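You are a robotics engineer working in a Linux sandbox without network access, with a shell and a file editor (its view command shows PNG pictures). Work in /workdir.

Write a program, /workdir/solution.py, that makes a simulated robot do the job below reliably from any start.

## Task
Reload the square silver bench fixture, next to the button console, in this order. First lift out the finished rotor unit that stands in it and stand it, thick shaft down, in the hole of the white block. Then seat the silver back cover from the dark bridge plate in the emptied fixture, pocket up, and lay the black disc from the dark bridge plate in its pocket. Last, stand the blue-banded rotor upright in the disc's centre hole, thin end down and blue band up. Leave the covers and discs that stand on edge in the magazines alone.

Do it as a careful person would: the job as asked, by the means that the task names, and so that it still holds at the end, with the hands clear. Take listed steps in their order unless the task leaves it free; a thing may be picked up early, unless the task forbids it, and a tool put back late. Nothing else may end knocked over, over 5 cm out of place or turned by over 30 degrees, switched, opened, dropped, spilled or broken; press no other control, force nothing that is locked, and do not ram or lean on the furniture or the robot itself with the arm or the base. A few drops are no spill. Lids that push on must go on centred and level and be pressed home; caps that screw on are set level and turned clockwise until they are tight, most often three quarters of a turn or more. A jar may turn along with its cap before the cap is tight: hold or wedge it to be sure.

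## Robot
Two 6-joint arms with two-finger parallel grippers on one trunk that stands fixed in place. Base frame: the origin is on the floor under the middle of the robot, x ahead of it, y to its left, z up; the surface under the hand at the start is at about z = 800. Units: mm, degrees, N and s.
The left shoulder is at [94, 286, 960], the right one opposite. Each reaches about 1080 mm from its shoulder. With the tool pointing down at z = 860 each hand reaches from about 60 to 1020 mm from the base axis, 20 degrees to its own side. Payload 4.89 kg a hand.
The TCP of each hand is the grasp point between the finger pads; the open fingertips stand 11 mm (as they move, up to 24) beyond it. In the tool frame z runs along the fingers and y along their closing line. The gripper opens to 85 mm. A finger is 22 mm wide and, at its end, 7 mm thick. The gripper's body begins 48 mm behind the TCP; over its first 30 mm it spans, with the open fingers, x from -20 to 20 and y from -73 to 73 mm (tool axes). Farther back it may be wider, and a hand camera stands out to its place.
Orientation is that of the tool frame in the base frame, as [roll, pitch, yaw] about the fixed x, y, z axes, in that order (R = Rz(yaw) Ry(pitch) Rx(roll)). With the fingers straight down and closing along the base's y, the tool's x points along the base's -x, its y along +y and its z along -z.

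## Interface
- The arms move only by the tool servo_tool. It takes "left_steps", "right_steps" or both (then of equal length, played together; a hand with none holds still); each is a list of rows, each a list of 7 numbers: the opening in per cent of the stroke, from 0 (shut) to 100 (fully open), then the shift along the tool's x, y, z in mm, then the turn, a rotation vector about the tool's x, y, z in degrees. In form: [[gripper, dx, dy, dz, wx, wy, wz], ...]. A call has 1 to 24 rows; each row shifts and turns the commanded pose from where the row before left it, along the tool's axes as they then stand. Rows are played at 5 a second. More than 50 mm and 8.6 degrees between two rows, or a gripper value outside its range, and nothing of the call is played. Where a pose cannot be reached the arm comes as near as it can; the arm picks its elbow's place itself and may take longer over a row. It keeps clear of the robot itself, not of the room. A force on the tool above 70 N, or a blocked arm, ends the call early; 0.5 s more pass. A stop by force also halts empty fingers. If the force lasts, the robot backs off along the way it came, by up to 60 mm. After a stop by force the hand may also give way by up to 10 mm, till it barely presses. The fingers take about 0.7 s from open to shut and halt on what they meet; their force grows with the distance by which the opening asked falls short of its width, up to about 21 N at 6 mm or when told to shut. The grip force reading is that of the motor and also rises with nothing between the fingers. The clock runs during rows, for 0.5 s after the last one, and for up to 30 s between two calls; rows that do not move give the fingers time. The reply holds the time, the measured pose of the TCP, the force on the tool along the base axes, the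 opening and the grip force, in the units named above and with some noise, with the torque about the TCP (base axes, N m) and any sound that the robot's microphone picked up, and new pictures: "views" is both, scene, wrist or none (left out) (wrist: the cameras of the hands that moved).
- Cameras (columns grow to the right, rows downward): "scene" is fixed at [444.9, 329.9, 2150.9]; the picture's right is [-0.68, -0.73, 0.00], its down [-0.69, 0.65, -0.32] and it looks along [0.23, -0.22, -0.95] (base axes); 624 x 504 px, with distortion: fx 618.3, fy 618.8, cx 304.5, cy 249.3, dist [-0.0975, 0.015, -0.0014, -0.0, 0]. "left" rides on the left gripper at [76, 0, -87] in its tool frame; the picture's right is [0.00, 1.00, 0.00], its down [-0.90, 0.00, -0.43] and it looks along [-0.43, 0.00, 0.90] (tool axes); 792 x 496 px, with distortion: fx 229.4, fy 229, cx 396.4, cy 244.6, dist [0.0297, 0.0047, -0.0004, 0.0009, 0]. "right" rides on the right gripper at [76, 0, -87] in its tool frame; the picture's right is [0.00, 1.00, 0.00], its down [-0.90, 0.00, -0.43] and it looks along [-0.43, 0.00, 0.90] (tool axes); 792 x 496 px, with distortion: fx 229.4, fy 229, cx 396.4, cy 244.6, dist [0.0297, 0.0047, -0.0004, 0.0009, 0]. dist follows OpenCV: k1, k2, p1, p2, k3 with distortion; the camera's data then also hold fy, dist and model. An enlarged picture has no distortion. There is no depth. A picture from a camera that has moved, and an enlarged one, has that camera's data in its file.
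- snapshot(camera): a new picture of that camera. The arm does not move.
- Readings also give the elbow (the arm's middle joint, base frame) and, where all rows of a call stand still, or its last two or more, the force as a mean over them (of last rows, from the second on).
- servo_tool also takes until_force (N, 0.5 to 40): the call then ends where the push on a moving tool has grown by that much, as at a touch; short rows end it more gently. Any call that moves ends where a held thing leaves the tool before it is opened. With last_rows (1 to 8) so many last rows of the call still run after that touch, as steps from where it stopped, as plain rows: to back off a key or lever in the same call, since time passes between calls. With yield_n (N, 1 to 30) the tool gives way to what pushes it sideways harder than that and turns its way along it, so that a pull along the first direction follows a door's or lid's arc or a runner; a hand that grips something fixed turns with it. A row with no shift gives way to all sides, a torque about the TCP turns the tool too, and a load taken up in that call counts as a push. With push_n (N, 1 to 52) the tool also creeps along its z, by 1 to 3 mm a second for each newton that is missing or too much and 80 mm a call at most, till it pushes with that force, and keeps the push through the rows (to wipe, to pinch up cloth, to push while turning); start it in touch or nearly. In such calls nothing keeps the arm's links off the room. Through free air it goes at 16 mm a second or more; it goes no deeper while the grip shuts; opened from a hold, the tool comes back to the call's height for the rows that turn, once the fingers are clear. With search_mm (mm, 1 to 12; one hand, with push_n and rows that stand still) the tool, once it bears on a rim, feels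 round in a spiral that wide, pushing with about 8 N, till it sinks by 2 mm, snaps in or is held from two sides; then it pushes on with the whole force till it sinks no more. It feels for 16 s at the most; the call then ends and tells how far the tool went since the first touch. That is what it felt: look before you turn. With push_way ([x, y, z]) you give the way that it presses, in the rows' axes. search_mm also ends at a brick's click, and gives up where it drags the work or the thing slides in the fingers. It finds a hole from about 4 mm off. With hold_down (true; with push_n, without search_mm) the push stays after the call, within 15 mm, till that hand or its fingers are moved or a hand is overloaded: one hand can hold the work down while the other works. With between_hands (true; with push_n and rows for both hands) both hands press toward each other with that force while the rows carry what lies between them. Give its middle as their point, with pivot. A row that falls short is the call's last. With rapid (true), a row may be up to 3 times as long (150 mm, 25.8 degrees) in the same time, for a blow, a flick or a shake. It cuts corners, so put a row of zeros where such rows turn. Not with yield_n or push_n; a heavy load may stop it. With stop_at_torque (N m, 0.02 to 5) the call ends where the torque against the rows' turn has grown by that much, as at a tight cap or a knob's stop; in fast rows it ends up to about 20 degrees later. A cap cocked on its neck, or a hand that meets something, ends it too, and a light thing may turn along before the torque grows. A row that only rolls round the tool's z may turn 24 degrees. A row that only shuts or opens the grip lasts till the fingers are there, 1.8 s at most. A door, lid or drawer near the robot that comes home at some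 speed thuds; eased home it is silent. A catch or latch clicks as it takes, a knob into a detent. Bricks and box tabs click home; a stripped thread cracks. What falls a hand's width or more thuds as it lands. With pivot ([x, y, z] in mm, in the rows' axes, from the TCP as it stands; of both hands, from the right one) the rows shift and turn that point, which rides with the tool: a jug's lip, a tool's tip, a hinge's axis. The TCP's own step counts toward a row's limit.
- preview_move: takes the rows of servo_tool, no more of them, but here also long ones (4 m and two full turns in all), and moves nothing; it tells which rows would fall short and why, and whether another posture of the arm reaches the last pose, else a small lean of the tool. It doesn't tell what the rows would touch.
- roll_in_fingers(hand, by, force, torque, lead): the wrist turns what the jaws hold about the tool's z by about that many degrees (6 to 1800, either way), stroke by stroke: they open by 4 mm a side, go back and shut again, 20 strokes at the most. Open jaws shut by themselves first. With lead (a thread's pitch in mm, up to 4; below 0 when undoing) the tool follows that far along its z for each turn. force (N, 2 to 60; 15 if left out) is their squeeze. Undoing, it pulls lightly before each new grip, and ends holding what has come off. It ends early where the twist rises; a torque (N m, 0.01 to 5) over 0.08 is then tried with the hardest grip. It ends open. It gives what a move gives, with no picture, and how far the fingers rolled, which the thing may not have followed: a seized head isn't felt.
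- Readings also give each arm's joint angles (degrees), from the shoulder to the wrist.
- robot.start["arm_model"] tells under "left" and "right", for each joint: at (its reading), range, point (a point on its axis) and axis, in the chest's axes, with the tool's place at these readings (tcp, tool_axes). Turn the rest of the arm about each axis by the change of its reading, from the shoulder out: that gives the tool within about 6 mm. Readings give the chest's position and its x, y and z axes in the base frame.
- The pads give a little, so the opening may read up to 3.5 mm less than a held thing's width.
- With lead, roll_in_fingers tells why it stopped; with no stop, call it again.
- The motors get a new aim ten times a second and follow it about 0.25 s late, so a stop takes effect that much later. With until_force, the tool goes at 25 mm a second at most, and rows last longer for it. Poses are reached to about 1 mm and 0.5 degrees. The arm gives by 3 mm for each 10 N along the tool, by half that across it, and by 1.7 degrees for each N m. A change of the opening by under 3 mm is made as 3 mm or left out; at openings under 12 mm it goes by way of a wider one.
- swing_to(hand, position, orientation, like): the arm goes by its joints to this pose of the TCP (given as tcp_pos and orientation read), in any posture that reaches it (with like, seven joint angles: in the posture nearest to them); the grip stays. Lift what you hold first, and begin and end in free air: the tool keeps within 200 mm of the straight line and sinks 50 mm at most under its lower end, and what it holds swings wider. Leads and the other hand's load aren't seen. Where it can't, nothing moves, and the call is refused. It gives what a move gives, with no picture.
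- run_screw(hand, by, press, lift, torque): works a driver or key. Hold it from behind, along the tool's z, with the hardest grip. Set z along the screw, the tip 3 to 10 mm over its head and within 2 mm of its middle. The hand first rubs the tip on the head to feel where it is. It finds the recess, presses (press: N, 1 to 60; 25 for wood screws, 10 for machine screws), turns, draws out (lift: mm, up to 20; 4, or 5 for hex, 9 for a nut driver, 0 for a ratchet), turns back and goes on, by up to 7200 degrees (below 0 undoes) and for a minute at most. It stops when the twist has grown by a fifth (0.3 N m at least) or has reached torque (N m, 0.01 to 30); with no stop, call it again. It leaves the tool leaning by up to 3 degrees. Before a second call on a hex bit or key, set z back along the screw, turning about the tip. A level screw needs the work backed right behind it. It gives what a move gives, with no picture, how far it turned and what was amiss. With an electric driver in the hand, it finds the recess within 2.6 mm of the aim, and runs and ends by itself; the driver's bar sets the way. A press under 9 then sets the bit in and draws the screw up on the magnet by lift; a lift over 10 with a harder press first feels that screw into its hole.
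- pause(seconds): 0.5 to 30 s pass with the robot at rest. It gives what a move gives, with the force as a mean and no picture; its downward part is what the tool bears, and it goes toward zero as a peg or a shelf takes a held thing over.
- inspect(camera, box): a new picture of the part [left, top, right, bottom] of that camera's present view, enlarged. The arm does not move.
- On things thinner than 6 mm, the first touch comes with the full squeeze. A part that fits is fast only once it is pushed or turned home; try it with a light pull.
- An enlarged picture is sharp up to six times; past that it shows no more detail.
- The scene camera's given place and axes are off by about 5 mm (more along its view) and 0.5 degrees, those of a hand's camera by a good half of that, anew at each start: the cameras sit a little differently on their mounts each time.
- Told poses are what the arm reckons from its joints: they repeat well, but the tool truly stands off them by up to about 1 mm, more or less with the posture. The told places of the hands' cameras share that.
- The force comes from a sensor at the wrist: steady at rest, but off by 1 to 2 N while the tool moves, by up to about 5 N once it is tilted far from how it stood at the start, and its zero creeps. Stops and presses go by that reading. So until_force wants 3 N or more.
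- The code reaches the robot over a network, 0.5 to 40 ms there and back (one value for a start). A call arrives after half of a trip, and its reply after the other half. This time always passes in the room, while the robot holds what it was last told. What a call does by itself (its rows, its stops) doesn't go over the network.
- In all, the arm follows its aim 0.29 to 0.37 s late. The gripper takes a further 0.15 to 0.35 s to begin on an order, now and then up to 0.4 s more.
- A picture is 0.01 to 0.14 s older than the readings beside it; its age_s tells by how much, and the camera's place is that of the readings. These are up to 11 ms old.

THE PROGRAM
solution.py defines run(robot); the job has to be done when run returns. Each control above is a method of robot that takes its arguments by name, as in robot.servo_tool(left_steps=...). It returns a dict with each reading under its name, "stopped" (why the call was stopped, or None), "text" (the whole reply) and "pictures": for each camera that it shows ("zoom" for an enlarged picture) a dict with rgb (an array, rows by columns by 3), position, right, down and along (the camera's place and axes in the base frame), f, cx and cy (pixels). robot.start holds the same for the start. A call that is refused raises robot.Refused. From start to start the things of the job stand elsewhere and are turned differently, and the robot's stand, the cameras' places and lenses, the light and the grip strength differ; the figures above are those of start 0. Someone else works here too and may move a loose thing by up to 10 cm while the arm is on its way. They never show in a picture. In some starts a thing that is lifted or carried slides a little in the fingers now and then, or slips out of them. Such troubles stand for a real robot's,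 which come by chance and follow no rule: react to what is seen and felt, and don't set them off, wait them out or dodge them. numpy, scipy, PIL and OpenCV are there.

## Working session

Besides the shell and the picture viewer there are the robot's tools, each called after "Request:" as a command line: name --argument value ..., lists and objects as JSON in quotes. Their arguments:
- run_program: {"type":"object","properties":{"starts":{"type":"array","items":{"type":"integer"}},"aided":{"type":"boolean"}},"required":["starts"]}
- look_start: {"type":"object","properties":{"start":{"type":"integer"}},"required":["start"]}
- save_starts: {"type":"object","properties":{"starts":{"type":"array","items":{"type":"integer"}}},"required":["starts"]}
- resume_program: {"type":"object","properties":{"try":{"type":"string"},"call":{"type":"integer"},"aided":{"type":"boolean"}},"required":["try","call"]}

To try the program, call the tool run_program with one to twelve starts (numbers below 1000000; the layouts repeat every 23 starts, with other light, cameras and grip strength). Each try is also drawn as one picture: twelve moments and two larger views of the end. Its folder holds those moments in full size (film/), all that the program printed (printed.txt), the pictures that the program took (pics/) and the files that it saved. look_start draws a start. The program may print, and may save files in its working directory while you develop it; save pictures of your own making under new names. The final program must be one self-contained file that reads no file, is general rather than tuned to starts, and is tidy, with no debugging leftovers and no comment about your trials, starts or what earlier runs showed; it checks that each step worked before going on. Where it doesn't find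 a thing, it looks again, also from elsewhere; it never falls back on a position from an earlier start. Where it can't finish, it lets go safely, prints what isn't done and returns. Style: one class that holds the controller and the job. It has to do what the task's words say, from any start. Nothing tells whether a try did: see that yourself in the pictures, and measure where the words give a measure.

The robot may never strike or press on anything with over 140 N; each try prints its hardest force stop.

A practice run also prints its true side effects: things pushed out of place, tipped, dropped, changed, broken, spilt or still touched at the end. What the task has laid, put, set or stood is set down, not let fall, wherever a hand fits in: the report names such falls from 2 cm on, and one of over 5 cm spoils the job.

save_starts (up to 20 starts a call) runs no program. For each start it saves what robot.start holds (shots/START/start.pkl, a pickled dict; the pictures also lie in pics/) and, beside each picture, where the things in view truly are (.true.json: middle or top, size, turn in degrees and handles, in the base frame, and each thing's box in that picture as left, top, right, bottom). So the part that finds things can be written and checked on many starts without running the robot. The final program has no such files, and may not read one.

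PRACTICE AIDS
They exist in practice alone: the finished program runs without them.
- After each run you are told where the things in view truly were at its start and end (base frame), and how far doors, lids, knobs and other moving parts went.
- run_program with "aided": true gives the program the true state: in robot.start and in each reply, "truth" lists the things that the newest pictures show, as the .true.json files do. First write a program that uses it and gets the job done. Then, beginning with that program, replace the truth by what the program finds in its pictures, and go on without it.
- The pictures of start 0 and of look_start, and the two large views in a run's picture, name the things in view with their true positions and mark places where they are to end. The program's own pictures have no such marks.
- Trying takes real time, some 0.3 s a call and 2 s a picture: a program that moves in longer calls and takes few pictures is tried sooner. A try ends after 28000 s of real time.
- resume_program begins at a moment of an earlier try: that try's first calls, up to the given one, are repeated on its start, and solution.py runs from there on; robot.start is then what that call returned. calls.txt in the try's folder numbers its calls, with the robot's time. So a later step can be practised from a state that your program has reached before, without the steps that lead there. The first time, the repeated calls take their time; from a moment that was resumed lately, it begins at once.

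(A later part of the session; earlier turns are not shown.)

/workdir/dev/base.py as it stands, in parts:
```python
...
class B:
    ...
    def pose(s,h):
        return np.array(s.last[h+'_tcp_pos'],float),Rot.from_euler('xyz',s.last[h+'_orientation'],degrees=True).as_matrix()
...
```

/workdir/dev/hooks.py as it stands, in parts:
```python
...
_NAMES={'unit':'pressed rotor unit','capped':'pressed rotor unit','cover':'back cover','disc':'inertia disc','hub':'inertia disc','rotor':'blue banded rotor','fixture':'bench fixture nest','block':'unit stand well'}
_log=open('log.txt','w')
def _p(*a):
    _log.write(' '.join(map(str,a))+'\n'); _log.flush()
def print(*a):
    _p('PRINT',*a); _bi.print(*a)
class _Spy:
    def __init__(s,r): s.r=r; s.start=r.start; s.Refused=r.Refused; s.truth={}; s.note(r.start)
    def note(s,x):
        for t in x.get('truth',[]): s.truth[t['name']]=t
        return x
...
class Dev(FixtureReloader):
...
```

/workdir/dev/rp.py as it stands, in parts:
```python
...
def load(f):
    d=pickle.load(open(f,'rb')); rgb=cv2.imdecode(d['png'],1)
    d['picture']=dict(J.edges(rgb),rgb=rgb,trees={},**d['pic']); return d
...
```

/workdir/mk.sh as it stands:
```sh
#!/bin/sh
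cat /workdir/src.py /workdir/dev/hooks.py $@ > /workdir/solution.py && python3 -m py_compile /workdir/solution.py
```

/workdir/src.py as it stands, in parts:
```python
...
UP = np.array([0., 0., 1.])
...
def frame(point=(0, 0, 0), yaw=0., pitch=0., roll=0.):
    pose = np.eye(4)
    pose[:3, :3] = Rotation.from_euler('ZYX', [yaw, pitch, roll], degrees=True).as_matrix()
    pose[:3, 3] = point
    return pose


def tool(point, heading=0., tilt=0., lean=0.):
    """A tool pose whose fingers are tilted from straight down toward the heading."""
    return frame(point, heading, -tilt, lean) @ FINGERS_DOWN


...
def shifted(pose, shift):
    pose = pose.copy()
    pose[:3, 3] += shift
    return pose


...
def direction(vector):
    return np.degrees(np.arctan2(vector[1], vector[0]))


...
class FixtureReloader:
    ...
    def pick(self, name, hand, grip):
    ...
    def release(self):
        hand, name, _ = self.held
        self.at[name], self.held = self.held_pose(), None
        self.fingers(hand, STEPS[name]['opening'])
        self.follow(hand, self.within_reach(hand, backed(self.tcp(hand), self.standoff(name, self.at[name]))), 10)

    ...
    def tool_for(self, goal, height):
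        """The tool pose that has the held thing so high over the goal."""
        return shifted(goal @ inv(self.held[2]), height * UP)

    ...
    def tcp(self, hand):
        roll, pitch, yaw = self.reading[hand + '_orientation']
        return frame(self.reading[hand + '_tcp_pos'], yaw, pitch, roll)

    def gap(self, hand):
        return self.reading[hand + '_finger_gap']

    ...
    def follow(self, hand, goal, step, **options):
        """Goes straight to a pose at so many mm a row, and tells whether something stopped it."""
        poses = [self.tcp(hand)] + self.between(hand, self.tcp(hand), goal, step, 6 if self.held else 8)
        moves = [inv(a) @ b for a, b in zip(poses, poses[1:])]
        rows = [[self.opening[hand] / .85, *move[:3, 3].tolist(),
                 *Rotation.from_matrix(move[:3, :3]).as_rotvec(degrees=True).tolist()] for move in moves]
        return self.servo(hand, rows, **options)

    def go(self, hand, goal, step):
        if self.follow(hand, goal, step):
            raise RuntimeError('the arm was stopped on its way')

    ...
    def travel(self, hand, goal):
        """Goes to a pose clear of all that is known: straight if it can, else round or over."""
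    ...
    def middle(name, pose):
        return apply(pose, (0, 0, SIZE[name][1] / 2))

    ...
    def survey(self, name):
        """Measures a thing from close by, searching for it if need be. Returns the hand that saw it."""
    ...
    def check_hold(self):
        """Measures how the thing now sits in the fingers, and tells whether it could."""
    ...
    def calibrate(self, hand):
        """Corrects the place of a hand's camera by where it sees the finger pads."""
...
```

```bash
cd /workdir; python3 dev/sm.py 012_start0 012_start1 012_start2 | uniq | cut -c1-125; python3 dev/sm.py 012_start4 | grep -v -E "PICK|RELEASE"
```

```text
== 012_start0
  [010] t39 r:wide unit 0.43 at [551. 125.9 799. ] err [5.3 4.8 -5.2] tilt 4.2/0
  PICK unit left [-53.4 65.8 -9.9]
  [011] t49 l:exact unit 0.29 at [546.1 129.6 800.5] err [0.3 8.5 -3.7] tilt 4.1/0
  PRINT unit: it has been moved; trying again
  [016] t60 l:wide unit 0.48 at [555.5 125.2 800.6] err [12.3 0.1 -3.7] tilt 4.8/0
  PICK unit left [-13.6 60.3 -2.5]
  [018] t82 l:exact unit 0.44 at [549.7 124.3 802.4] err [6.4 -1.1 -1.9] tilt 4.8/0
  slid [2.1 -0.4 -6.8] 5.1 deg
  RELEASE unit off seat [-0.8 -0.8 0.3] slant 0.7 tool [-35.5 60.3 0. ] F [0.0, -1.6, -4.6]
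  [025] t138 r:wide unit 0.40 at [890.7 -187.1 809.5] err [3.2 -0.1 -2.5] tilt 1.3/0
  [026] t138 r:wide unit 0.30 at [900.2 -191.7 818.5] err [-3.2 -1.7 5.1] tilt 10.7/0
  PICK cover left [1.6 19.9 0. ]
  RELEASE cover off seat [0.6 0.1 -0.3] slant 0.3 tool [-0.1 20.1 -0. ] F [0.7, -0.5, -1.9]
  PICK disc left [-15. -0. -0.]
  RELEASE disc off seat [-1.6 0.8 8.4] slant 0.8 tool [-15.1 0.4 0.2] F [0.3, -0.8, -1.7]
  PICK rotor right [4.8 20.5 -12.8]
  RELEASE rotor off seat [78.9 100.7 0.7] slant 89.3 tool [-0.1 22.1 0.3] F [-1.4, -1.1, -4.8]
  PICK rotor left [-0.2 -34.9 0. ]
  slid [-5.8 -0.2 9.9] 29.5 deg
  PRINT rotor: the arm cannot set it down as it is held; trying again
  slid [1.9 0.1 1.4] 1.6 deg
  RELEASE rotor off seat [78. 180.5 2.4] slant 89.8 tool [0.5 -3.9 0.3] F [0.7, -0.9, -5.1]
  PICK rotor left [0.5 -35. 0. ]
  slid [-4.5 -0. 12.4] 30.9 deg
  PRINT rotor: the arm cannot set it down as it is held; trying again
  slid [1.2 -0. 3.9] 0.8 deg
  RELEASE rotor off seat [78.2 181. 1.8] slant 89.6 tool [0.1 -2.8 -0.1] F [1.3, -0.9, -6.2]
  PICK rotor left [0.4 -35. 0. ]
  slid [-5.8 0. 10.4] 31.4 deg
  PRINT rotor: the arm cannot set it down as it is held; trying again
  RELEASE rotor off seat [78.3 181.6 1.3] slant 89.6 tool [0.4 -3.7 -0.1] F [0.4, -1.0, -5.7]
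  PICK rotor left [0.5 -35. 0. ]
  slid [-5. -0.1 8.2] 25.2 deg
  PRINT rotor: the arm cannot set it down as it is held; trying again
  RELEASE rotor off seat [78.3 180.3 1.4] slant 89.4 tool [0.3 -9.3 -0.1] F [1.4, -0.9, -5.7]
  PICK rotor left [0.5 -35. 0. ]
  RELEASE rotor off seat [78.7 179.9 126. ] slant 89.5 tool [0.4 -34.8 0.2] F [-0.3, -0.8, -0.3]
  PRINT rotor: it slipped out of the fingers; trying again
  [101] t551 l:wide rotor 0.17 at [745.5 294.9 898. ] err [-15.2 0.1 65.6] tilt 98.9/90
  [102] t551 l:wide rotor 0.19 at [746.1 292.3 913.9] err [-6.9 -3.9 57.6] tilt 117.0/90
  PICK rotor left [3.3 -35. -0. ]
  slid [-0.7 0.2 1. ] 2.2 deg
  RELEASE rotor off seat [-1.5 0.1 -0.1] slant 0.9 tool [0.5 57.5 -0.5] F [-1.6, -1.6, -2.9]
  [118] t632 r:wide unit 0.40 at [891.7 -186.4 810.1] err [3. 0.1 -1.9] tilt 0.4/0
  [119] t632 r:wide unit 0.31 at [900.5 -190.9 819.4] err [-3.8 -1.7 5.8] tilt 11.3/0
  PRINT Done: the unit stands in the block; cover, disc and rotor are in the fixture.
  REAL 1218 s
== 012_start1
  [008] t24 s:wide rotor 0.11 at [580. -36.1 867.9] err [-359.8 54.5 41.9] tilt 90.0/90
  [009] t24 s:wide rotor 0.12 at [524.4 -319.7 867.9] err [-423.8 -69.7 41.9] tilt 90.0/90
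  [010] t24 s:wide rotor 0.11 at [594.4 -28.3 867.9] err [-360.8 61.8 41.9] tilt 90.0/90
  [015] t46 r:wide unit 0.37 at [543.8 18.5 798.2] err [7.9 4.7 -7.9] tilt 13.0/0
  PICK unit right [31.6 65. 0.1]
  [017] t62 r:held unit 0.39 at [553.1 25.1 803.1] err [-1.8 -2.5 -1. ] tilt 3.9/0
  slid [2. -0. -3.3] 3.9 deg
  [018] t77 r:held unit 0.25 at [1071. -312.4 921.9] err [13.9 5.1 9.2] tilt 14.9/4
  PRINT unit: it cannot be made out in the hand; trying again
  RELEASE unit off seat [-404.8 375.8 40.8] slant 76.8 tool [-0.6 -15.7 -0.1] F [-0.1, 0.3, 0.8]
  PRINT unit: it slipped out of the fingers; trying again
  [023] t104 l:wide unit 0.16 at [616.1 37.5 847.8] err [-13.1 18.5 36.9] tilt 78.4/77
  [024] t104 l:wide unit 0.18 at [612.6 30.4 866. ] err [-16.9 21.1 39.3] tilt 89.8/77
  PICK unit right [27. -12. -0.]
  slid [1.1 0.2 -1.8] 2.5 deg
  slid [-2.5 0. 3.5] 30.9 deg
  PRINT unit: the arm cannot set it down as it is held; trying again
  slid [1.3 0.2 -0.8] 1.7 deg
  RELEASE unit off seat [-381.3 319.7 -2.8] slant 76.3 tool [45.1 18.5 -0.4] F [1.4, 0.8, -8.9]
  PICK unit right [45.6 -11.6 -0. ]
  [041] t219 r:held unit 0.35 at [657.4 -9.8 808. ] err [-0. -1.3 -0.5] tilt 76.6/77
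  slid [-0.4 -0.3 3.1] 26.0 deg
  PRINT unit: the arm cannot set it down as it is held; trying again
  slid [2.4 0.1 2.1] 1.8 deg
  RELEASE unit off seat [-381.7 319.5 -1.5] slant 76.8 tool [45.1 16.1 -0.3] F [0.0, 0.0, -9.9]
  PICK unit right [45.8 -11.5 0. ]
  RELEASE unit off seat [-253.7 200.9 121.6] slant 49.2 tool [44.4 15.6 0.2] F [0.3, 0.2, -0.7]
  PRINT unit: it slipped out of the fingers; trying again
  [057] t314 r:wide unit 0.11 at [776.1 -92.7 831.4] err [47.1 22.2 60. ] tilt 41.8/74
  [058] t314 r:wide unit 0.17 at [777.9 -79.1 866.9] err [43.4 12.3 108.7] tilt 24.4/74
  [059] t321 s:wide capped 0.32 at [706.4 -128.4 812.7] err [-0.2 -0.6 -0.2] tilt 76.9/74
  [060] t321 s:wide capped 0.33 at [706.3 -128.4 812.7] err [-0.4 -0.5 -0.2] tilt 76.9/74
  [061] t321 s:wide capped 0.09 at [872.2 -173.5 812.7] err [52.6 -48.1 -0.2] tilt 76.9/74
  [062] t321 s:wide capped 0.17 at [597.7 -126.7 803. ] err [-164.3 -53.7 52. ] tilt 0.0/74
  [063] t321 s:wide capped 0.19 at [595.3 -188.9 852. ] err [-166. -38. 38.9] tilt 77.1/74
  PICK unit right [45.8 -8.4 -0. ]
  [068] t366 r:held unit 0.32 at [1039.2 -327.8 906.2] err [-1.4 -3.2 -13.4] tilt 6.6/88
  slid [4.9 0.1 -4. ] 6.4 deg
  [070] t372 r:held unit 0.33 at [1064.8 -306.1 887.3] err [8.1 6. -7.9] tilt 16.3/94
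  slid [-12. -0.3 10. ] 16.2 deg
  [072] t378 r:held unit 0.37 at [1049.3 -319.7 911.5] err [6.2 2.9 -8.3] tilt 12.0/110
  slid [-0.5 -0.3 -1.4] 11.8 deg
  [074] t384 r:held unit 0.33 at [1047.4 -322. 894.7] err [-14.2 -9.8 -3.5] tilt 26.3/123
  slid [16.1 0.2 -17.4] 26.5 deg
  PRINT unit: the arm cannot set it down as it is held; trying again
  PRINT Not done (the unit would not go in): unit into block, cover into fixture, disc into cover, rotor into disc
  PRINT While clearing the hands: the arm cannot set it down as it is held
  RELEASE unit off seat [11.1 7.7 60. ] slant 27.0 tool [27.7 31.5 -0.6] F [0.7, 1.0, -9.1]
  REAL 1192 s
== 012_start2
  [010] t45 l:wide unit 0.39 at [550.2 174.3 804. ] err [-2.5 0.4 -0. ] tilt 2.1/0
  [011] t45 l:wide unit 0.31 at [559.6 169.8 810.7] err [-5. 1.3 5.1] tilt 11.5/0
  PICK unit right [26.7 66.5 -3.8]
  slid [2.1 -0.3 -1.1] 2.2 deg
  [018] t97 r:held unit 0.31 at [976.9 -204.7 811. ] err [-0.9 -0.7 -1. ] tilt 0.2/0
  RELEASE unit off seat [-1.1 -0.2 -0.6] slant 0.2 tool [22.6 66.4 -0.4] F [-2.1, -1.2, -4.8]
  PICK cover left [-21.9 7.9 -0. ]
  RELEASE cover off seat [-0.4 -0.7 -0.2] slant 0.5 tool [-0.2 8.2 0.3] F [0.4, 0.6, -1.6]
  [031] t154 l:wide cover 0.74 at [547.1 174.7 820.3] err [-2.6 0.9 0.3] tilt 1.4/0
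  PICK disc left [-0.1 -0. -0. ]
  RELEASE disc off seat [-0.6 0.8 8. ] slant 0.5 tool [-0.5 0.3 -0. ] F [-0.2, -0.1, -1.6]
  PICK rotor right [-0.1 21. 0. ]
  [045] t216 r:exact rotor 0.15 at [874.7 -18.1 825. ] err [59.7 -0.2 -1. ] tilt 90.0/90
  PRINT rotor: it has been moved; trying again
  [046] t222 s:wide block 0.56 at [977.1 -202. 805.1] err [-0.9 2. -0.9] tilt 0.2/None
  [047] t228 r:wide rotor 0.17 at [975.8 -13.9 826.5] err [1. -1.4 2.5] tilt 88.5/90
  [048] t228 r:wide rotor 0.13 at [845.1 -17.4 823.3] err [30.1 -0.1 -1. ] tilt 88.7/90
  [049] t234 s:wide rotor 0.21 at [528.5 -35.2 848.5] err [-366.5 -17.2 102.5] tilt 0.0/90
  [052] t255 l:wide cover 0.69 at [547.3 174.8 820.9] err [-2.4 0.9 0.9] tilt 1.4/0
  PICK rotor left [-0. 13. 0.]
  RELEASE rotor off seat [80.1 180.3 2.2] slant 90.0 tool [0.3 13.6 -0.2] F [0.9, 0.7, -5.8]
  PICK rotor left [0.1 -35. 0. ]
  slid [-4.4 -0. 6.9] 20.9 deg
  [062] t318 l:wide cover 0.69 at [547.2 174.4 819.5] err [-2.6 0.4 -0.5] tilt 1.0/0
  PRINT rotor: the arm cannot set it down as it is held; trying again
  RELEASE rotor off seat [81.5 180.4 1.7] slant 89.6 tool [0. -13.3 -0.3] F [0.4, -1.5, -5.7]
  [064] t342 s:wide block 0.56 at [977.1 -201.9 805.1] err [-0.9 2. -0.9] tilt 0.2/None
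  PICK rotor left [-0. -35. 0.]
  [072] t377 l:wide cover 0.68 at [547.4 174.5 819.6] err [-2.4 0.5 -0.4] tilt 1.0/0
  slid [-0.4 0. 0.1] 1.7 deg
  RELEASE rotor off seat [-2. -0.4 0.6] slant 1.5 tool [0.3 55.5 -0.3] F [2.6, 2.1, -3.8]
  [076] t400 l:wide rotor 0.55 at [546.2 174.5 817.4] err [-3.3 0.8 -0.6] tilt 0.4/0
  PRINT Done: the unit stands in the block; cover, disc and rotor are in the fixture.
  REAL 795 s
== 012_start4
  [007] t23 s:wide rotor 0.14 at [513.5 112.8 867.9] err [-422.1 4.1 41.9] tilt 90.0/90
  [009] t23 s:wide rotor 0.12 at [984.5 21.6 803.2] err [34.6 -8.5 57.2] tilt 0.1/90
  [010] t23 s:wide rotor 0.14 at [609.2 152.4 867.9] err [-343.8 42.4 41.9] tilt 90.0/90
  [014] t48 l:wide unit 0.35 at [550.7 224.4 804.2] err [-0.7 -0.4 0.2] tilt 1.0/0
  [015] t48 l:wide unit 0.33 at [548.2 225.4 823.2] err [12.4 -7.4 17.5] tilt 11.7/0
  slid [0.7 -0.1 -0. ] 1.9 deg
  [022] t100 r:held unit 0.25 at [1048.2 -169.6 812.5] err [0.2 0.8 0.5] tilt 0.4/0
  slid [-3.7 -0. 5.2] 16.0 deg
  [060] t280 l:held rotor 0.38 at [539.1 218.7 815.3] err [-1.4 -2.2 -3.3] tilt 7.1/1
  slid [3.4 -0. -0.4] 7.0 deg
  [063] t301 l:wide unit 0.44 at [1045.6 -170.8 812.7] err [-2.7 0.3 0.7] tilt 0.2/0
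  PRINT Done: the unit stands in the block; cover, disc and rotor are in the fixture.
  REAL 578 s
```

```bash
cd /workdir && R=runs/012_start0; sed -n '1,3p' $R/calls.txt | cut -c1-300; grep -n -A8 "PICK rotor left" $R/log.txt | grep -E "PICK|held|stop" | head -12 | cut -c1-130; grep -h "stop t" runs/011_start[57]/log.txt runs/012_start[0124]/log.txt | awk '{print $NF}' | tr '\n' ' '; ls $R/pics | head -3; python3 - <<'EOF'
import pickle
for k in range(23):
    s=pickle.load(open(f'/workdir/shots/{k}/start.pkl','rb'))
    if k==0: print(s.keys()); print(s['text'][:600])
EOF
```

```text
1 1.9 s servo_tool
2 2.8 s servo_tool
3 3.6 s servo_tool
105:PICK rotor left [ -0.2 -34.9   0. ] grip at [-7.4 -0.  79.2]
107-  [059] t311 l:held rotor 0.53 at [630.3 217.5 819.9] err [-0.7  0.   0.6] tilt 89.5/90 (0.4s)
108-  [060] t320 l:held rotor 0.53 at [523.2 125.3 888.5] err [-0.6  0.2  0.2] tilt 29.4/30 (0.4s)
111-PRINT rotor: the arm cannot set it down as it is held; trying again
112-  [062] t326 l:held rotor 0.58 at [627.2 305.5 862.7] err [-0.8  0.1  0.9] tilt 91.3/92 (0.4s)
126:PICK rotor left [  0.5 -35.    0. ] grip at [-7.4  0.  79.2]
128-  [069] t366 l:held rotor 0.53 at [629.2 304.6 820.6] err [0.2 0.7 0.5] tilt 90.0/90 (0.4s)
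129-  [070] t375 l:held rotor 0.51 at [522.9 124.8 887.2] err [-1.   0.3 -0.1] tilt 30.8/31 (0.5s)
132-PRINT rotor: the arm cannot set it down as it is held; trying again
133-  [072] t381 l:held rotor 0.60 at [626.8 304.5 859.1] err [-0.2  0.1  0. ] tilt 90.8/91 (0.4s)
147:PICK rotor left [  0.4 -35.    0. ] grip at [-7.4 -0.  79.2]
149-  [079] t420 l:held rotor 0.58 at [629.4 307.4 819.7] err [-0.6  0.1  0.6] tilt 89.4/90 (0.4s)
39.5 80.1 59.9 40.0 39.2 39.2 79.9 60.1 39.6 39.6 39.6 79.9 59.3 40.1 39.6 39.6 39.6 39.6 40.1 39.2 39.6 39.6 39.2 80.0 59.5 39.2 39.7 39.7 39.6 79.9 60.1 39.2 39.6 000_left.json
000_left.png
000_right.json
dict_keys(['stopped', 'text', 't', 'left_tcp_pos', 'left_orientation', 'left_wrist_force', 'left_torque', 'left_finger_gap', 'left_finger_force', 'left_joint angles', 'left_elbow', 'right_tcp_pos', 'right_orientation', 'right_wrist_force', 'right_torque', 'right_finger_gap', 'right_finger_force', 'right_joint angles', 'right_elbow', 'chest position', 'chest axes', 'pictures', 'arm_model'])
t: 0.0
left_tcp_pos: [668.0, 437.9, 1074.0]
left_orientation: [180.0, 0.0, -180.0]
left_wrist_force: [0.0, 0.0, 0.0]
left_torque: [0.0, 0.0, 0.0]
left_finger_gap: 85.2
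left_finger_force: 0.0
left_joint angles: [-14.4, 14.3, 0.0, 83.9, 98.2, 90.0, -14.4]
left_elbow: [163.9, 439.1, 1372.2]
right_tcp_pos: [537.3, -160.3, 1072.9]
right_orientation: [-180.0, 0.0, -180.0]
right_wrist_force: [0.0, 0.0, 0.0]
right_torque: [0.0, 0.0, 0.0]
right_finger_gap: 85.2
right_finger_force: 0.1
right_joint angles: [14.3, 5.5, 0.0, 94.5, 100.0, 90.0, 14.3]
right_elbow: [97.9, -403.0, 1383.1]
chest position: [-0.2
```

```bash
cd /workdir && grep -n "RELEASE rotor" -A3 runs/012_start0/log.txt | head -5 | cut -c1-120; awk '$2>283 && $2<302' runs/012_start0/calls.txt | tr '\n' ';'; cat > dev/exp1.py <<'EOF'

class Exp(Dev):
    def setup(s,F,hands=('left',)):
        T=s.robot.truth
        s.at['fixture']=frame([*F,800])
        for h in hands: s.calibrate(h)
    def report(s,tag):
        h,n,_=s.held; ok=Dev.check_hold(s); g=inv(s.held[2])
        ang=np.degrees(np.arccos(-g[2,2])); t=-g[0,3]/g[0,2]
        _p('EXP',tag,ok,'t%.0f'%s.reading['t'],'angle %.1f cross z %.1f back %.1f'%(ang,g[2,3]+t*g[2,2],t),'gap',s.gap(h),'grip',s.reading[h+'_finger_force'],'F',s.reading[h+'_wrist_force'],'M',s.reading[h+'_torque'])
    def trial(s,name,hand,angle,height,back,home):
        s.survey(name); pose=s.at[name]
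        grip=frame(yaw=direction(-pose[2,:2]))@tool((0,0,height),0,angle)@frame((0,0,-back))
        _p('EXP ---',angle,height,back)
        s.pick(name,hand,grip); s.report('lifted')
        s.reading=s.robot.pause(seconds=3); s.pictures={}; s.report('waited')
        up=frame(s.middle(name,home)*[1,1,0]+[0,0,840],direction(home[:,2]))
        s.travel(hand,s.tool_for(up,0)); s.report('erect')
        s.travel(hand,s.tool_for(home,30)); s.report('back')
        s.follow(hand,s.tool_for(home,-10),2,until_force=5); s.release()
    def run(s):
        s.setup((550,125)); home=frame((710,305,820),0,90)@frame((0,0,-80)); s.at['rotor']=frame((710,225,820),0,90)@frame((0,0,-80))
        for c in ((55,74,9),(55,74,0),(55,82,9),(55,66,9),(65,74,9),(65,74,2),(55,74,9)):
            try: s.trial('rotor','left',*c,home)
            except RuntimeError as e: _p('EXP trouble',e)
def run(robot):
    try: Exp(_Spy(robot)).run()
    except Exception:
        _p(_tb.format_exc()); raise
EOF
./mk.sh dev/exp1.py
```

```text
102:RELEASE rotor off seat [ 78.9 100.7   0.7] slant 89.3 tool [-0.1 22.1  0.3] F [-1.4, -1.1, -4.8]
103-  [057] t297 l:wide rotor 0.56 at [630.8 217.4 818.4] err [-0.2  0.3 -0.9] tilt 89.5/90 (0.7s)
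104-MOVE rotor t297
105-PICK rotor left [ -0.2 -34.9   0. ] grip at [-7.4 -0.  79.2]
--
231 283.6 s servo_tool;232 284.7 s servo_tool;233 286.5 s servo_tool;234 290.8 s servo_tool;235 291.7 s servo_tool;236 292.6 s servo_tool;237 295.0 s servo_tool;238 295.9 s servo_tool;239 296.7 s servo_tool;240 296.8 s inspect;241 299.9 s servo_tool;242 300.7 s servo_tool;243 301.6 s servo_tool;244 301.6 s inspect;
```

Request:
resume_program --try "012_start0" --call 239 --aided true

```text
start 0: the program crashed; ended at 299 s after 2 calls; force stops 0; side effects: none; picture: runs/013_start0/film.png
truly, at the start (base frame, mm): pressed rotor unit middle [550.0, 125.0, 884.0], turned -90.0 degrees; unit stand well top [889.0, -185.0, 812.0], turned -36.0 degrees; back cover middle [1004.0, 216.0, 818.0], turned -179.0 degrees; bench fixture nest top [550.0, 125.0, 820.0], turned -90.0 degrees; inertia disc middle [850.0, 306.0, 810.0], turned -64.0 degrees; back cover pocket top [1004.0, 216.0, 819.0], turned 169.0 degrees; blue banded rotor middle [950.0, -70.0, 826.0], turned -90.0 degrees; inertia disc bore top [850.0, 306.0, 791.0], turned -76.0 degrees; press power switch middle [526.0, -200.0, 844.0], turned to 90.0 degrees (shut 0.0, open 90.0); counter reset button middle [522.0, -150.0, 839.0], slid to -0.0 (shut 0.0, open 4.0); red emergency stop middle [565.0, -255.0, 858.0], slid to 0.0 (shut 0.0, open 8.0); press button middle [522.0, -100.0, 839.0], slid to -0.0 (shut 0.0, open 4.0); back button middle [522.0, -50.0, 839.0], slid to -0.0 (shut 0.0, open 4.0); index button middle [522.0, 0.0, 839.0], slid to -0.0 (shut 0.0, open 4.0); back cover of the pressed unit middle [550.0, 125.0, 947.0], turned to 0.0 degrees (shut 0.0, open 360.0); green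 rack middle [545.0, -440.0, 811.0], turned -90.0 degrees
truly, at the end (base frame, mm): pressed rotor unit middle [889.0, -186.0, 892.0], turned -108.0 degrees; unit stand well top [889.0, -185.0, 812.0], turned -36.0 degrees; back cover middle [551.0, 125.0, 832.0], turned 180.0 degrees; bench fixture nest top [550.0, 125.0, 820.0], turned -90.0 degrees; inertia disc middle [550.0, 126.0, 837.0], turned -61.0 degrees; back cover pocket top [551.0, 125.0, 833.0], turned 168.0 degrees; blue banded rotor middle [711.0, 217.0, 820.0], turned 90.0 degrees; inertia disc bore top [550.0, 126.0, 818.0], turned -73.0 degrees; index button middle [522.0, 0.0, 839.0], slid to -0.0 (shut 0.0, open 4.0); green rack middle [545.0, -440.0, 811.0], turned -90.0 degrees; back button middle [522.0, -50.0, 839.0], slid to -0.0 (shut 0.0, open 4.0); red emergency stop middle [565.0, -255.0, 858.0], slid to 0.0 (shut 0.0, open 8.0); red reject tray middle [560.0, -660.0, 815.0], turned -90.0 degrees; press power switch middle [526.0, -200.0, 844.0], turned to 90.0 degrees (shut 0.0, open 90.0); press button middle [522.0, -100.0, 839.0], slid to -0.0 (shut 0.0, open 4.0); grey rag middle [340.0, -711.0, 801.0], its own corners [[238.0, -636.0, 801.0], [239.0, -640.0, 803.0], [440.0, -640.0, 802.0], [439.0, -639.0, 801.0]], 52% lying open
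truly, parts that move: press power switch turns from 0 (shut) to 90 (open) degrees: 90 at the start, 90 to 90 on the way, 90 at the end; counter reset button slides from 0 (shut) to 4 (open) mm: -0 at the start, -0 to -0 on the way, -0 at the end; red emergency stop slides from 0 (shut) to 8 (open) mm: 0 at the start, 0 to 0 on the way, 0 at the end; press button slides from 0 (shut) to 4 (open) mm: -0 at the start, -0 to -0 on the way, -0 at the end; back button slides from 0 (shut) to 4 (open) mm: -0 at the start, -0 to -0 on the way, -0 at the end; index button slides from 0 (shut) to 4 (open) mm: -0 at the start, -0 to -0 on the way, -0 at the end; back cover of the pressed unit turns from 0 (shut) to 360 (open) degrees: 0 at the start, -6.2 to 0.2 on the way, -6.2 at the end
Traceback (most recent call last):
  File "solution.py", line 1284, in run
    try: Exp(_Spy(robot)).run()
         ~~~~~~~~~~~~~~~~~~~~^^
  File "solution.py", line 1279, in run
    s.setup((550,125)); home=frame((710,305,820),0,90)@frame((0,0,-80)); s.at['rotor']=frame((710,225,820),0,90)@frame((0,0,-80))
    ~~~~~~~^^^^^^^^^^^
  File "solution.py", line 1263, in setup
    for h in hands: s.calibrate(h)
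                    ~~~~~~~~~~~^^^
  File "solution.py", line 1001, in calibrate
    picture = self.picture(hand, apply(tcp, np.vstack([edges[:, :3] + shift for shift in (-10, 10)])))
  File "solution.py", line 1027, in picture
    lens = self.lens[camera]
           ~~~~~~~~~^^^^^^^^
KeyError: 'left'
```

```bash
cd /workdir && wc -l src.py && python3 - <<'EOF'
h=open('dev/hooks.py').read()
h=h.replace("s.truth={}; s.note(r.start)\n","""s.truth={}; s.note(r.start); s.fill()
    def fill(s):
        s.start=dict(s.start)
        if len(s.start.get('pictures',{}))<3:
            s.start['pictures']={c:s.note(s.r.snapshot(camera=c))['pictures'][c] for c in ('scene','left','right')}
        if 'arm_model' not in s.start: s.start['arm_model']=_pk.loads(bytes.fromhex(_ARM))
""")
import pickle
a=pickle.load(open('shots/0/start.pkl','rb'))['arm_model']
h=h.replace("_log=open(","_ARM='%s'\n_log=open("%pickle.dumps({k:{'point':[list(map(float,v['point'][0]))]} for k,v in a.items() if k in('left','right')}).hex())
open('dev/hooks.py','w').write(h)
EOF
./mk.sh dev/exp1.py
```

```text
1188 src.py
```

Request:
resume_program --try "012_start0" --call 239 --aided true

```text
start 0: the program crashed; ended at 334 s after 31 calls; force stops 0; side effects: none; picture: runs/014_start0/film.png
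truly, at the start (base frame, mm): pressed rotor unit middle [550.0, 125.0, 884.0], turned -90.0 degrees; unit stand well top [889.0, -185.0, 812.0], turned -36.0 degrees; back cover middle [1004.0, 216.0, 818.0], turned -179.0 degrees; bench fixture nest top [550.0, 125.0, 820.0], turned -90.0 degrees; inertia disc middle [850.0, 306.0, 810.0], turned -64.0 degrees; back cover pocket top [1004.0, 216.0, 819.0], turned 169.0 degrees; blue banded rotor middle [950.0, -70.0, 826.0], turned -90.0 degrees; inertia disc bore top [850.0, 306.0, 791.0], turned -76.0 degrees; press power switch middle [526.0, -200.0, 844.0], turned to 90.0 degrees (shut 0.0, open 90.0); counter reset button middle [522.0, -150.0, 839.0], slid to -0.0 (shut 0.0, open 4.0); red emergency stop middle [565.0, -255.0, 858.0], slid to 0.0 (shut 0.0, open 8.0); press button middle [522.0, -100.0, 839.0], slid to -0.0 (shut 0.0, open 4.0); back button middle [522.0, -50.0, 839.0], slid to -0.0 (shut 0.0, open 4.0); index button middle [522.0, 0.0, 839.0], slid to -0.0 (shut 0.0, open 4.0); back cover of the pressed unit middle [550.0, 125.0, 947.0], turned to 0.0 degrees (shut 0.0, open 360.0); green rack middle [545.0, -440.0, 811.0], turned -90.0 degrees
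truly, at the end (base frame, mm): pressed rotor unit middle [889.0, -186.0, 892.0], turned -108.0 degrees; unit stand well top [889.0, -185.0, 812.0], turned -36.0 degrees; back cover middle [551.0, 125.0, 832.0], turned 180.0 degrees; bench fixture nest top [550.0, 125.0, 820.0], turned -90.0 degrees; inertia disc middle [550.0, 126.0, 837.0], turned -61.0 degrees; back cover pocket top [551.0, 125.0, 833.0], turned 168.0 degrees; blue banded rotor middle [706.0, 307.0, 820.0], turned 91.0 degrees; inertia disc bore top [550.0, 126.0, 818.0], turned -73.0 degrees; green rack middle [545.0, -440.0, 811.0], turned -90.0 degrees; red emergency stop middle [565.0, -255.0, 858.0], slid to 0.0 (shut 0.0, open 8.0); index button middle [522.0, 0.0, 839.0], slid to -0.0 (shut 0.0, open 4.0); red reject tray middle [560.0, -660.0, 815.0], turned -90.0 degrees; press power switch middle [526.0, -200.0, 844.0], turned to 90.0 degrees (shut 0.0, open 90.0); grey rag middle [340.0, -711.0, 801.0], its own corners [[238.0, -636.0, 801.0], [239.0, -640.0, 803.0], [440.0, -640.0, 802.0], [439.0, -639.0, 801.0]], 52% lying open; back button middle [522.0, -50.0, 839.0], slid to -0.0 (shut 0.0, open 4.0); counter reset button middle [522.0, -150.0, 839.0], slid to -0.0 (shut 0.0, open 4.0)
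truly, parts that move: press power switch turns from 0 (shut) to 90 (open) degrees: 90 at the start, 90 to 90 on the way, 90 at the end; counter reset button slides from 0 (shut) to 4 (open) mm: -0 at the start, -0 to -0 on the way, -0 at the end; red emergency stop slides from 0 (shut) to 8 (open) mm: 0 at the start, 0 to 0 on the way, 0 at the end; press button slides from 0 (shut) to 4 (open) mm: -0 at the start, -0 to -0 on the way, -0 at the end; back button slides from 0 (shut) to 4 (open) mm: -0 at the start, -0 to -0 on the way, -0 at the end; index button slides from 0 (shut) to 4 (open) mm: -0 at the start, -0 to -0 on the way, -0 at the end; back cover of the pressed unit turns from 0 (shut) to 360 (open) degrees: 0 at the start, 0 to 0 on the way, 0 at the end
Traceback (most recent call last):
  File "solution.py", line 1290, in run
    try: Exp(_Spy(robot)).run()
         ~~~~~~~~~~~~~~~~~~~~^^
  File "solution.py", line 1287, in run
    try: s.trial('rotor','left',*c,home)
         ~~~~~~~^^^^^^^^^^^^^^^^^^^^^^^^
  File "solution.py", line 1282, in trial
    s.travel(hand,s.tool_for(home,30)); s.report('back')
    ~~~~~~~~^^^^^^^^^^^^^^^^^^^^^^^^^^
  File "solution.py", line 786, in travel
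    self.go(hand, pose, 30 if held else 45)
    ~~~~~~~^^^^^^^^^^^^^^^^^^^^^^^^^^^^^^^^
  File "solution.py", line 739, in go
    if self.follow(hand, goal, step):
       ~~~~~~~~~~~^^^^^^^^^^^^^^^^^^
  File "solution.py", line 736, in follow
    return self.servo(hand, rows, **options)
           ~~~~~~~~~~^^^^^^^^^^^^^^^^^^^^^^^
  File "solution.py", line 1253, in servo
    try: return super().servo(hand,rows,**o)
                ~~~~~~~~~~~~~^^^^^^^^^^^^^^^
  File "solution.py", line 708, in servo
    self.release()
    ~~~~~~~~~~~~^^
  File "solution.py", line 1247, in release
    h,n,_=s.held; _p('RELEASE',n,'off seat',s.held_pose()[:3,3]-s.seat(n)[:3,3],'slant %.1f'%slant(s.held_pose()),'tool',tool_angles(s.tcp(h)),'F',s.reading[h+'_wrist_force']); return super().release()
                                                                ~~~~~~^^^
  File "solution.py", line 322, in seat
    base = self.at[STEPS[name]['base']]
           ~~~~~~~^^^^^^^^^^^^^^^^^^^^^
KeyError: 'cover'
```

```bash
cd /workdir && grep -E "EXP|Error" runs/014*/log.txt | cut -c1-150
```

```text
EXP --- 55 74 9
EXP lifted True t318 angle 75.1 cross z 69.8 back 14.5 gap 39.6 grip 20.9 F [0.5, -0.8, -6.1] M [0.09, -0.1, -0.11]
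EXP waited True t322 angle 75.2 cross z 69.9 back 14.5 gap 39.6 grip 20.7 F [0.2, -1.0, -5.8] M [0.12, -0.12, -0.12]
EXP erect True t328 angle 88.6 cross z 68.6 back 16.8 gap 39.6 grip 21.1 F [-1.2, -2.0, -5.8] M [0.05, 0.35, 0.29]
KeyError: 'cover'
```

```bash
cd /workdir && grep -n "RELEASE rotor" -A2 runs/012_start2/log.txt | head -3 | cut -c1-120; T=$(grep "RELEASE rotor" -A1 runs/012_start2/log.txt | sed -n 2p | grep -o ' t[0-9]*' | head -1 | tr -d ' t'); awk -v T=$T '$2>T-1.5 && $2<T+1' runs/012_start2/calls.txt | tr '\n' ';'; python3 - <<'EOF'
e=open('dev/exp1.py').read()
a=e.index("        s.setup((550,125))"); b=e.index("            try: s.trial")
e=e[:a]+"""        s.setup((550,175)); home=frame((710,355,820),0,90)@frame((0,0,-80)); s.at['rotor']=home
        s.at['cover']=frame((550,175,820))
        for c in ((55,74,9),(55,74,0),(55,86,9),(55,86,2),(65,74,9),(65,80,2),(55,80,-6),(55,74,9)):
"""+e[b:]
e=e.replace("        s.reading=s.robot.pause(seconds=3); s.pictures={}; s.report('waited')\n","        s.go(hand,shifted(s.tcp(hand),30*UP),8); s.report('higher')\n")
open('dev/exp1.py','w').write(e)
EOF
./mk.sh dev/exp1.py
```

```text
111:RELEASE rotor off seat [ 80.1 180.3   2.2] slant 90.0 tool [ 0.3 13.6 -0.2] F [0.9, 0.7, -5.8]
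112-  [058] t295 l:wide rotor 0.53 at [628.9 354.1 818.4] err [-1.1 -0.8 -1.5] tilt 89.9/90 (0.7s)
113-MOVE rotor t295
232 293.8 s servo_tool;233 294.7 s servo_tool;234 294.7 s inspect;
```

```bash
cd /workdir; ls; cat dev/exp1.py; ls runs | tail
```

```text
__pycache__
dev
mk.sh
pics
runs
shots
solution.py
src.py
start0
tab.py

class Exp(Dev):
    def setup(s,F,hands=('left',)):
        T=s.robot.truth
        s.at['fixture']=frame([*F,800])
        for h in hands: s.calibrate(h)
    def report(s,tag):
        h,n,_=s.held; ok=Dev.check_hold(s); g=inv(s.held[2])
        ang=np.degrees(np.arccos(-g[2,2])); t=-g[0,3]/g[0,2]
        _p('EXP',tag,ok,'t%.0f'%s.reading['t'],'angle %.1f cross z %.1f back %.1f'%(ang,g[2,3]+t*g[2,2],t),'gap',s.gap(h),'grip',s.reading[h+'_finger_force'],'F',s.reading[h+'_wrist_force'],'M',s.reading[h+'_torque'])
    def trial(s,name,hand,angle,height,back,home):
        s.survey(name); pose=s.at[name]
        grip=frame(yaw=direction(-pose[2,:2]))@tool((0,0,height),0,angle)@frame((0,0,-back))
        _p('EXP ---',angle,height,back)
        s.pick(name,hand,grip); s.report('lifted')
        s.go(hand,shifted(s.tcp(hand),30*UP),8); s.report('higher')
        up=frame(s.middle(name,home)*[1,1,0]+[0,0,840],direction(home[:,2]))
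        s.travel(hand,s.tool_for(up,0)); s.report('erect')
        s.travel(hand,s.tool_for(home,30)); s.report('back')
        s.follow(hand,s.tool_for(home,-10),2,until_force=5); s.release()
    def run(s):
        s.setup((550,175)); home=frame((710,355,820),0,90)@frame((0,0,-80)); s.at['rotor']=home
        s.at['cover']=frame((550,175,820))
        for c in ((55,74,9),(55,74,0),(55,86,9),(55,86,2),(65,74,9),(65,80,2),(55,80,-6),(55,74,9)):
            try: s.trial('rotor','left',*c,home)
            except RuntimeError as e: _p('EXP trouble',e)
def run(robot):
    try: Exp(_Spy(robot)).run()
    except Exception:
        _p(_tb.format_exc()); raise
010_start5
011_start0
011_start5
011_start7
012_start0
012_start1
012_start2
012_start4
013_start0
014_start0
```

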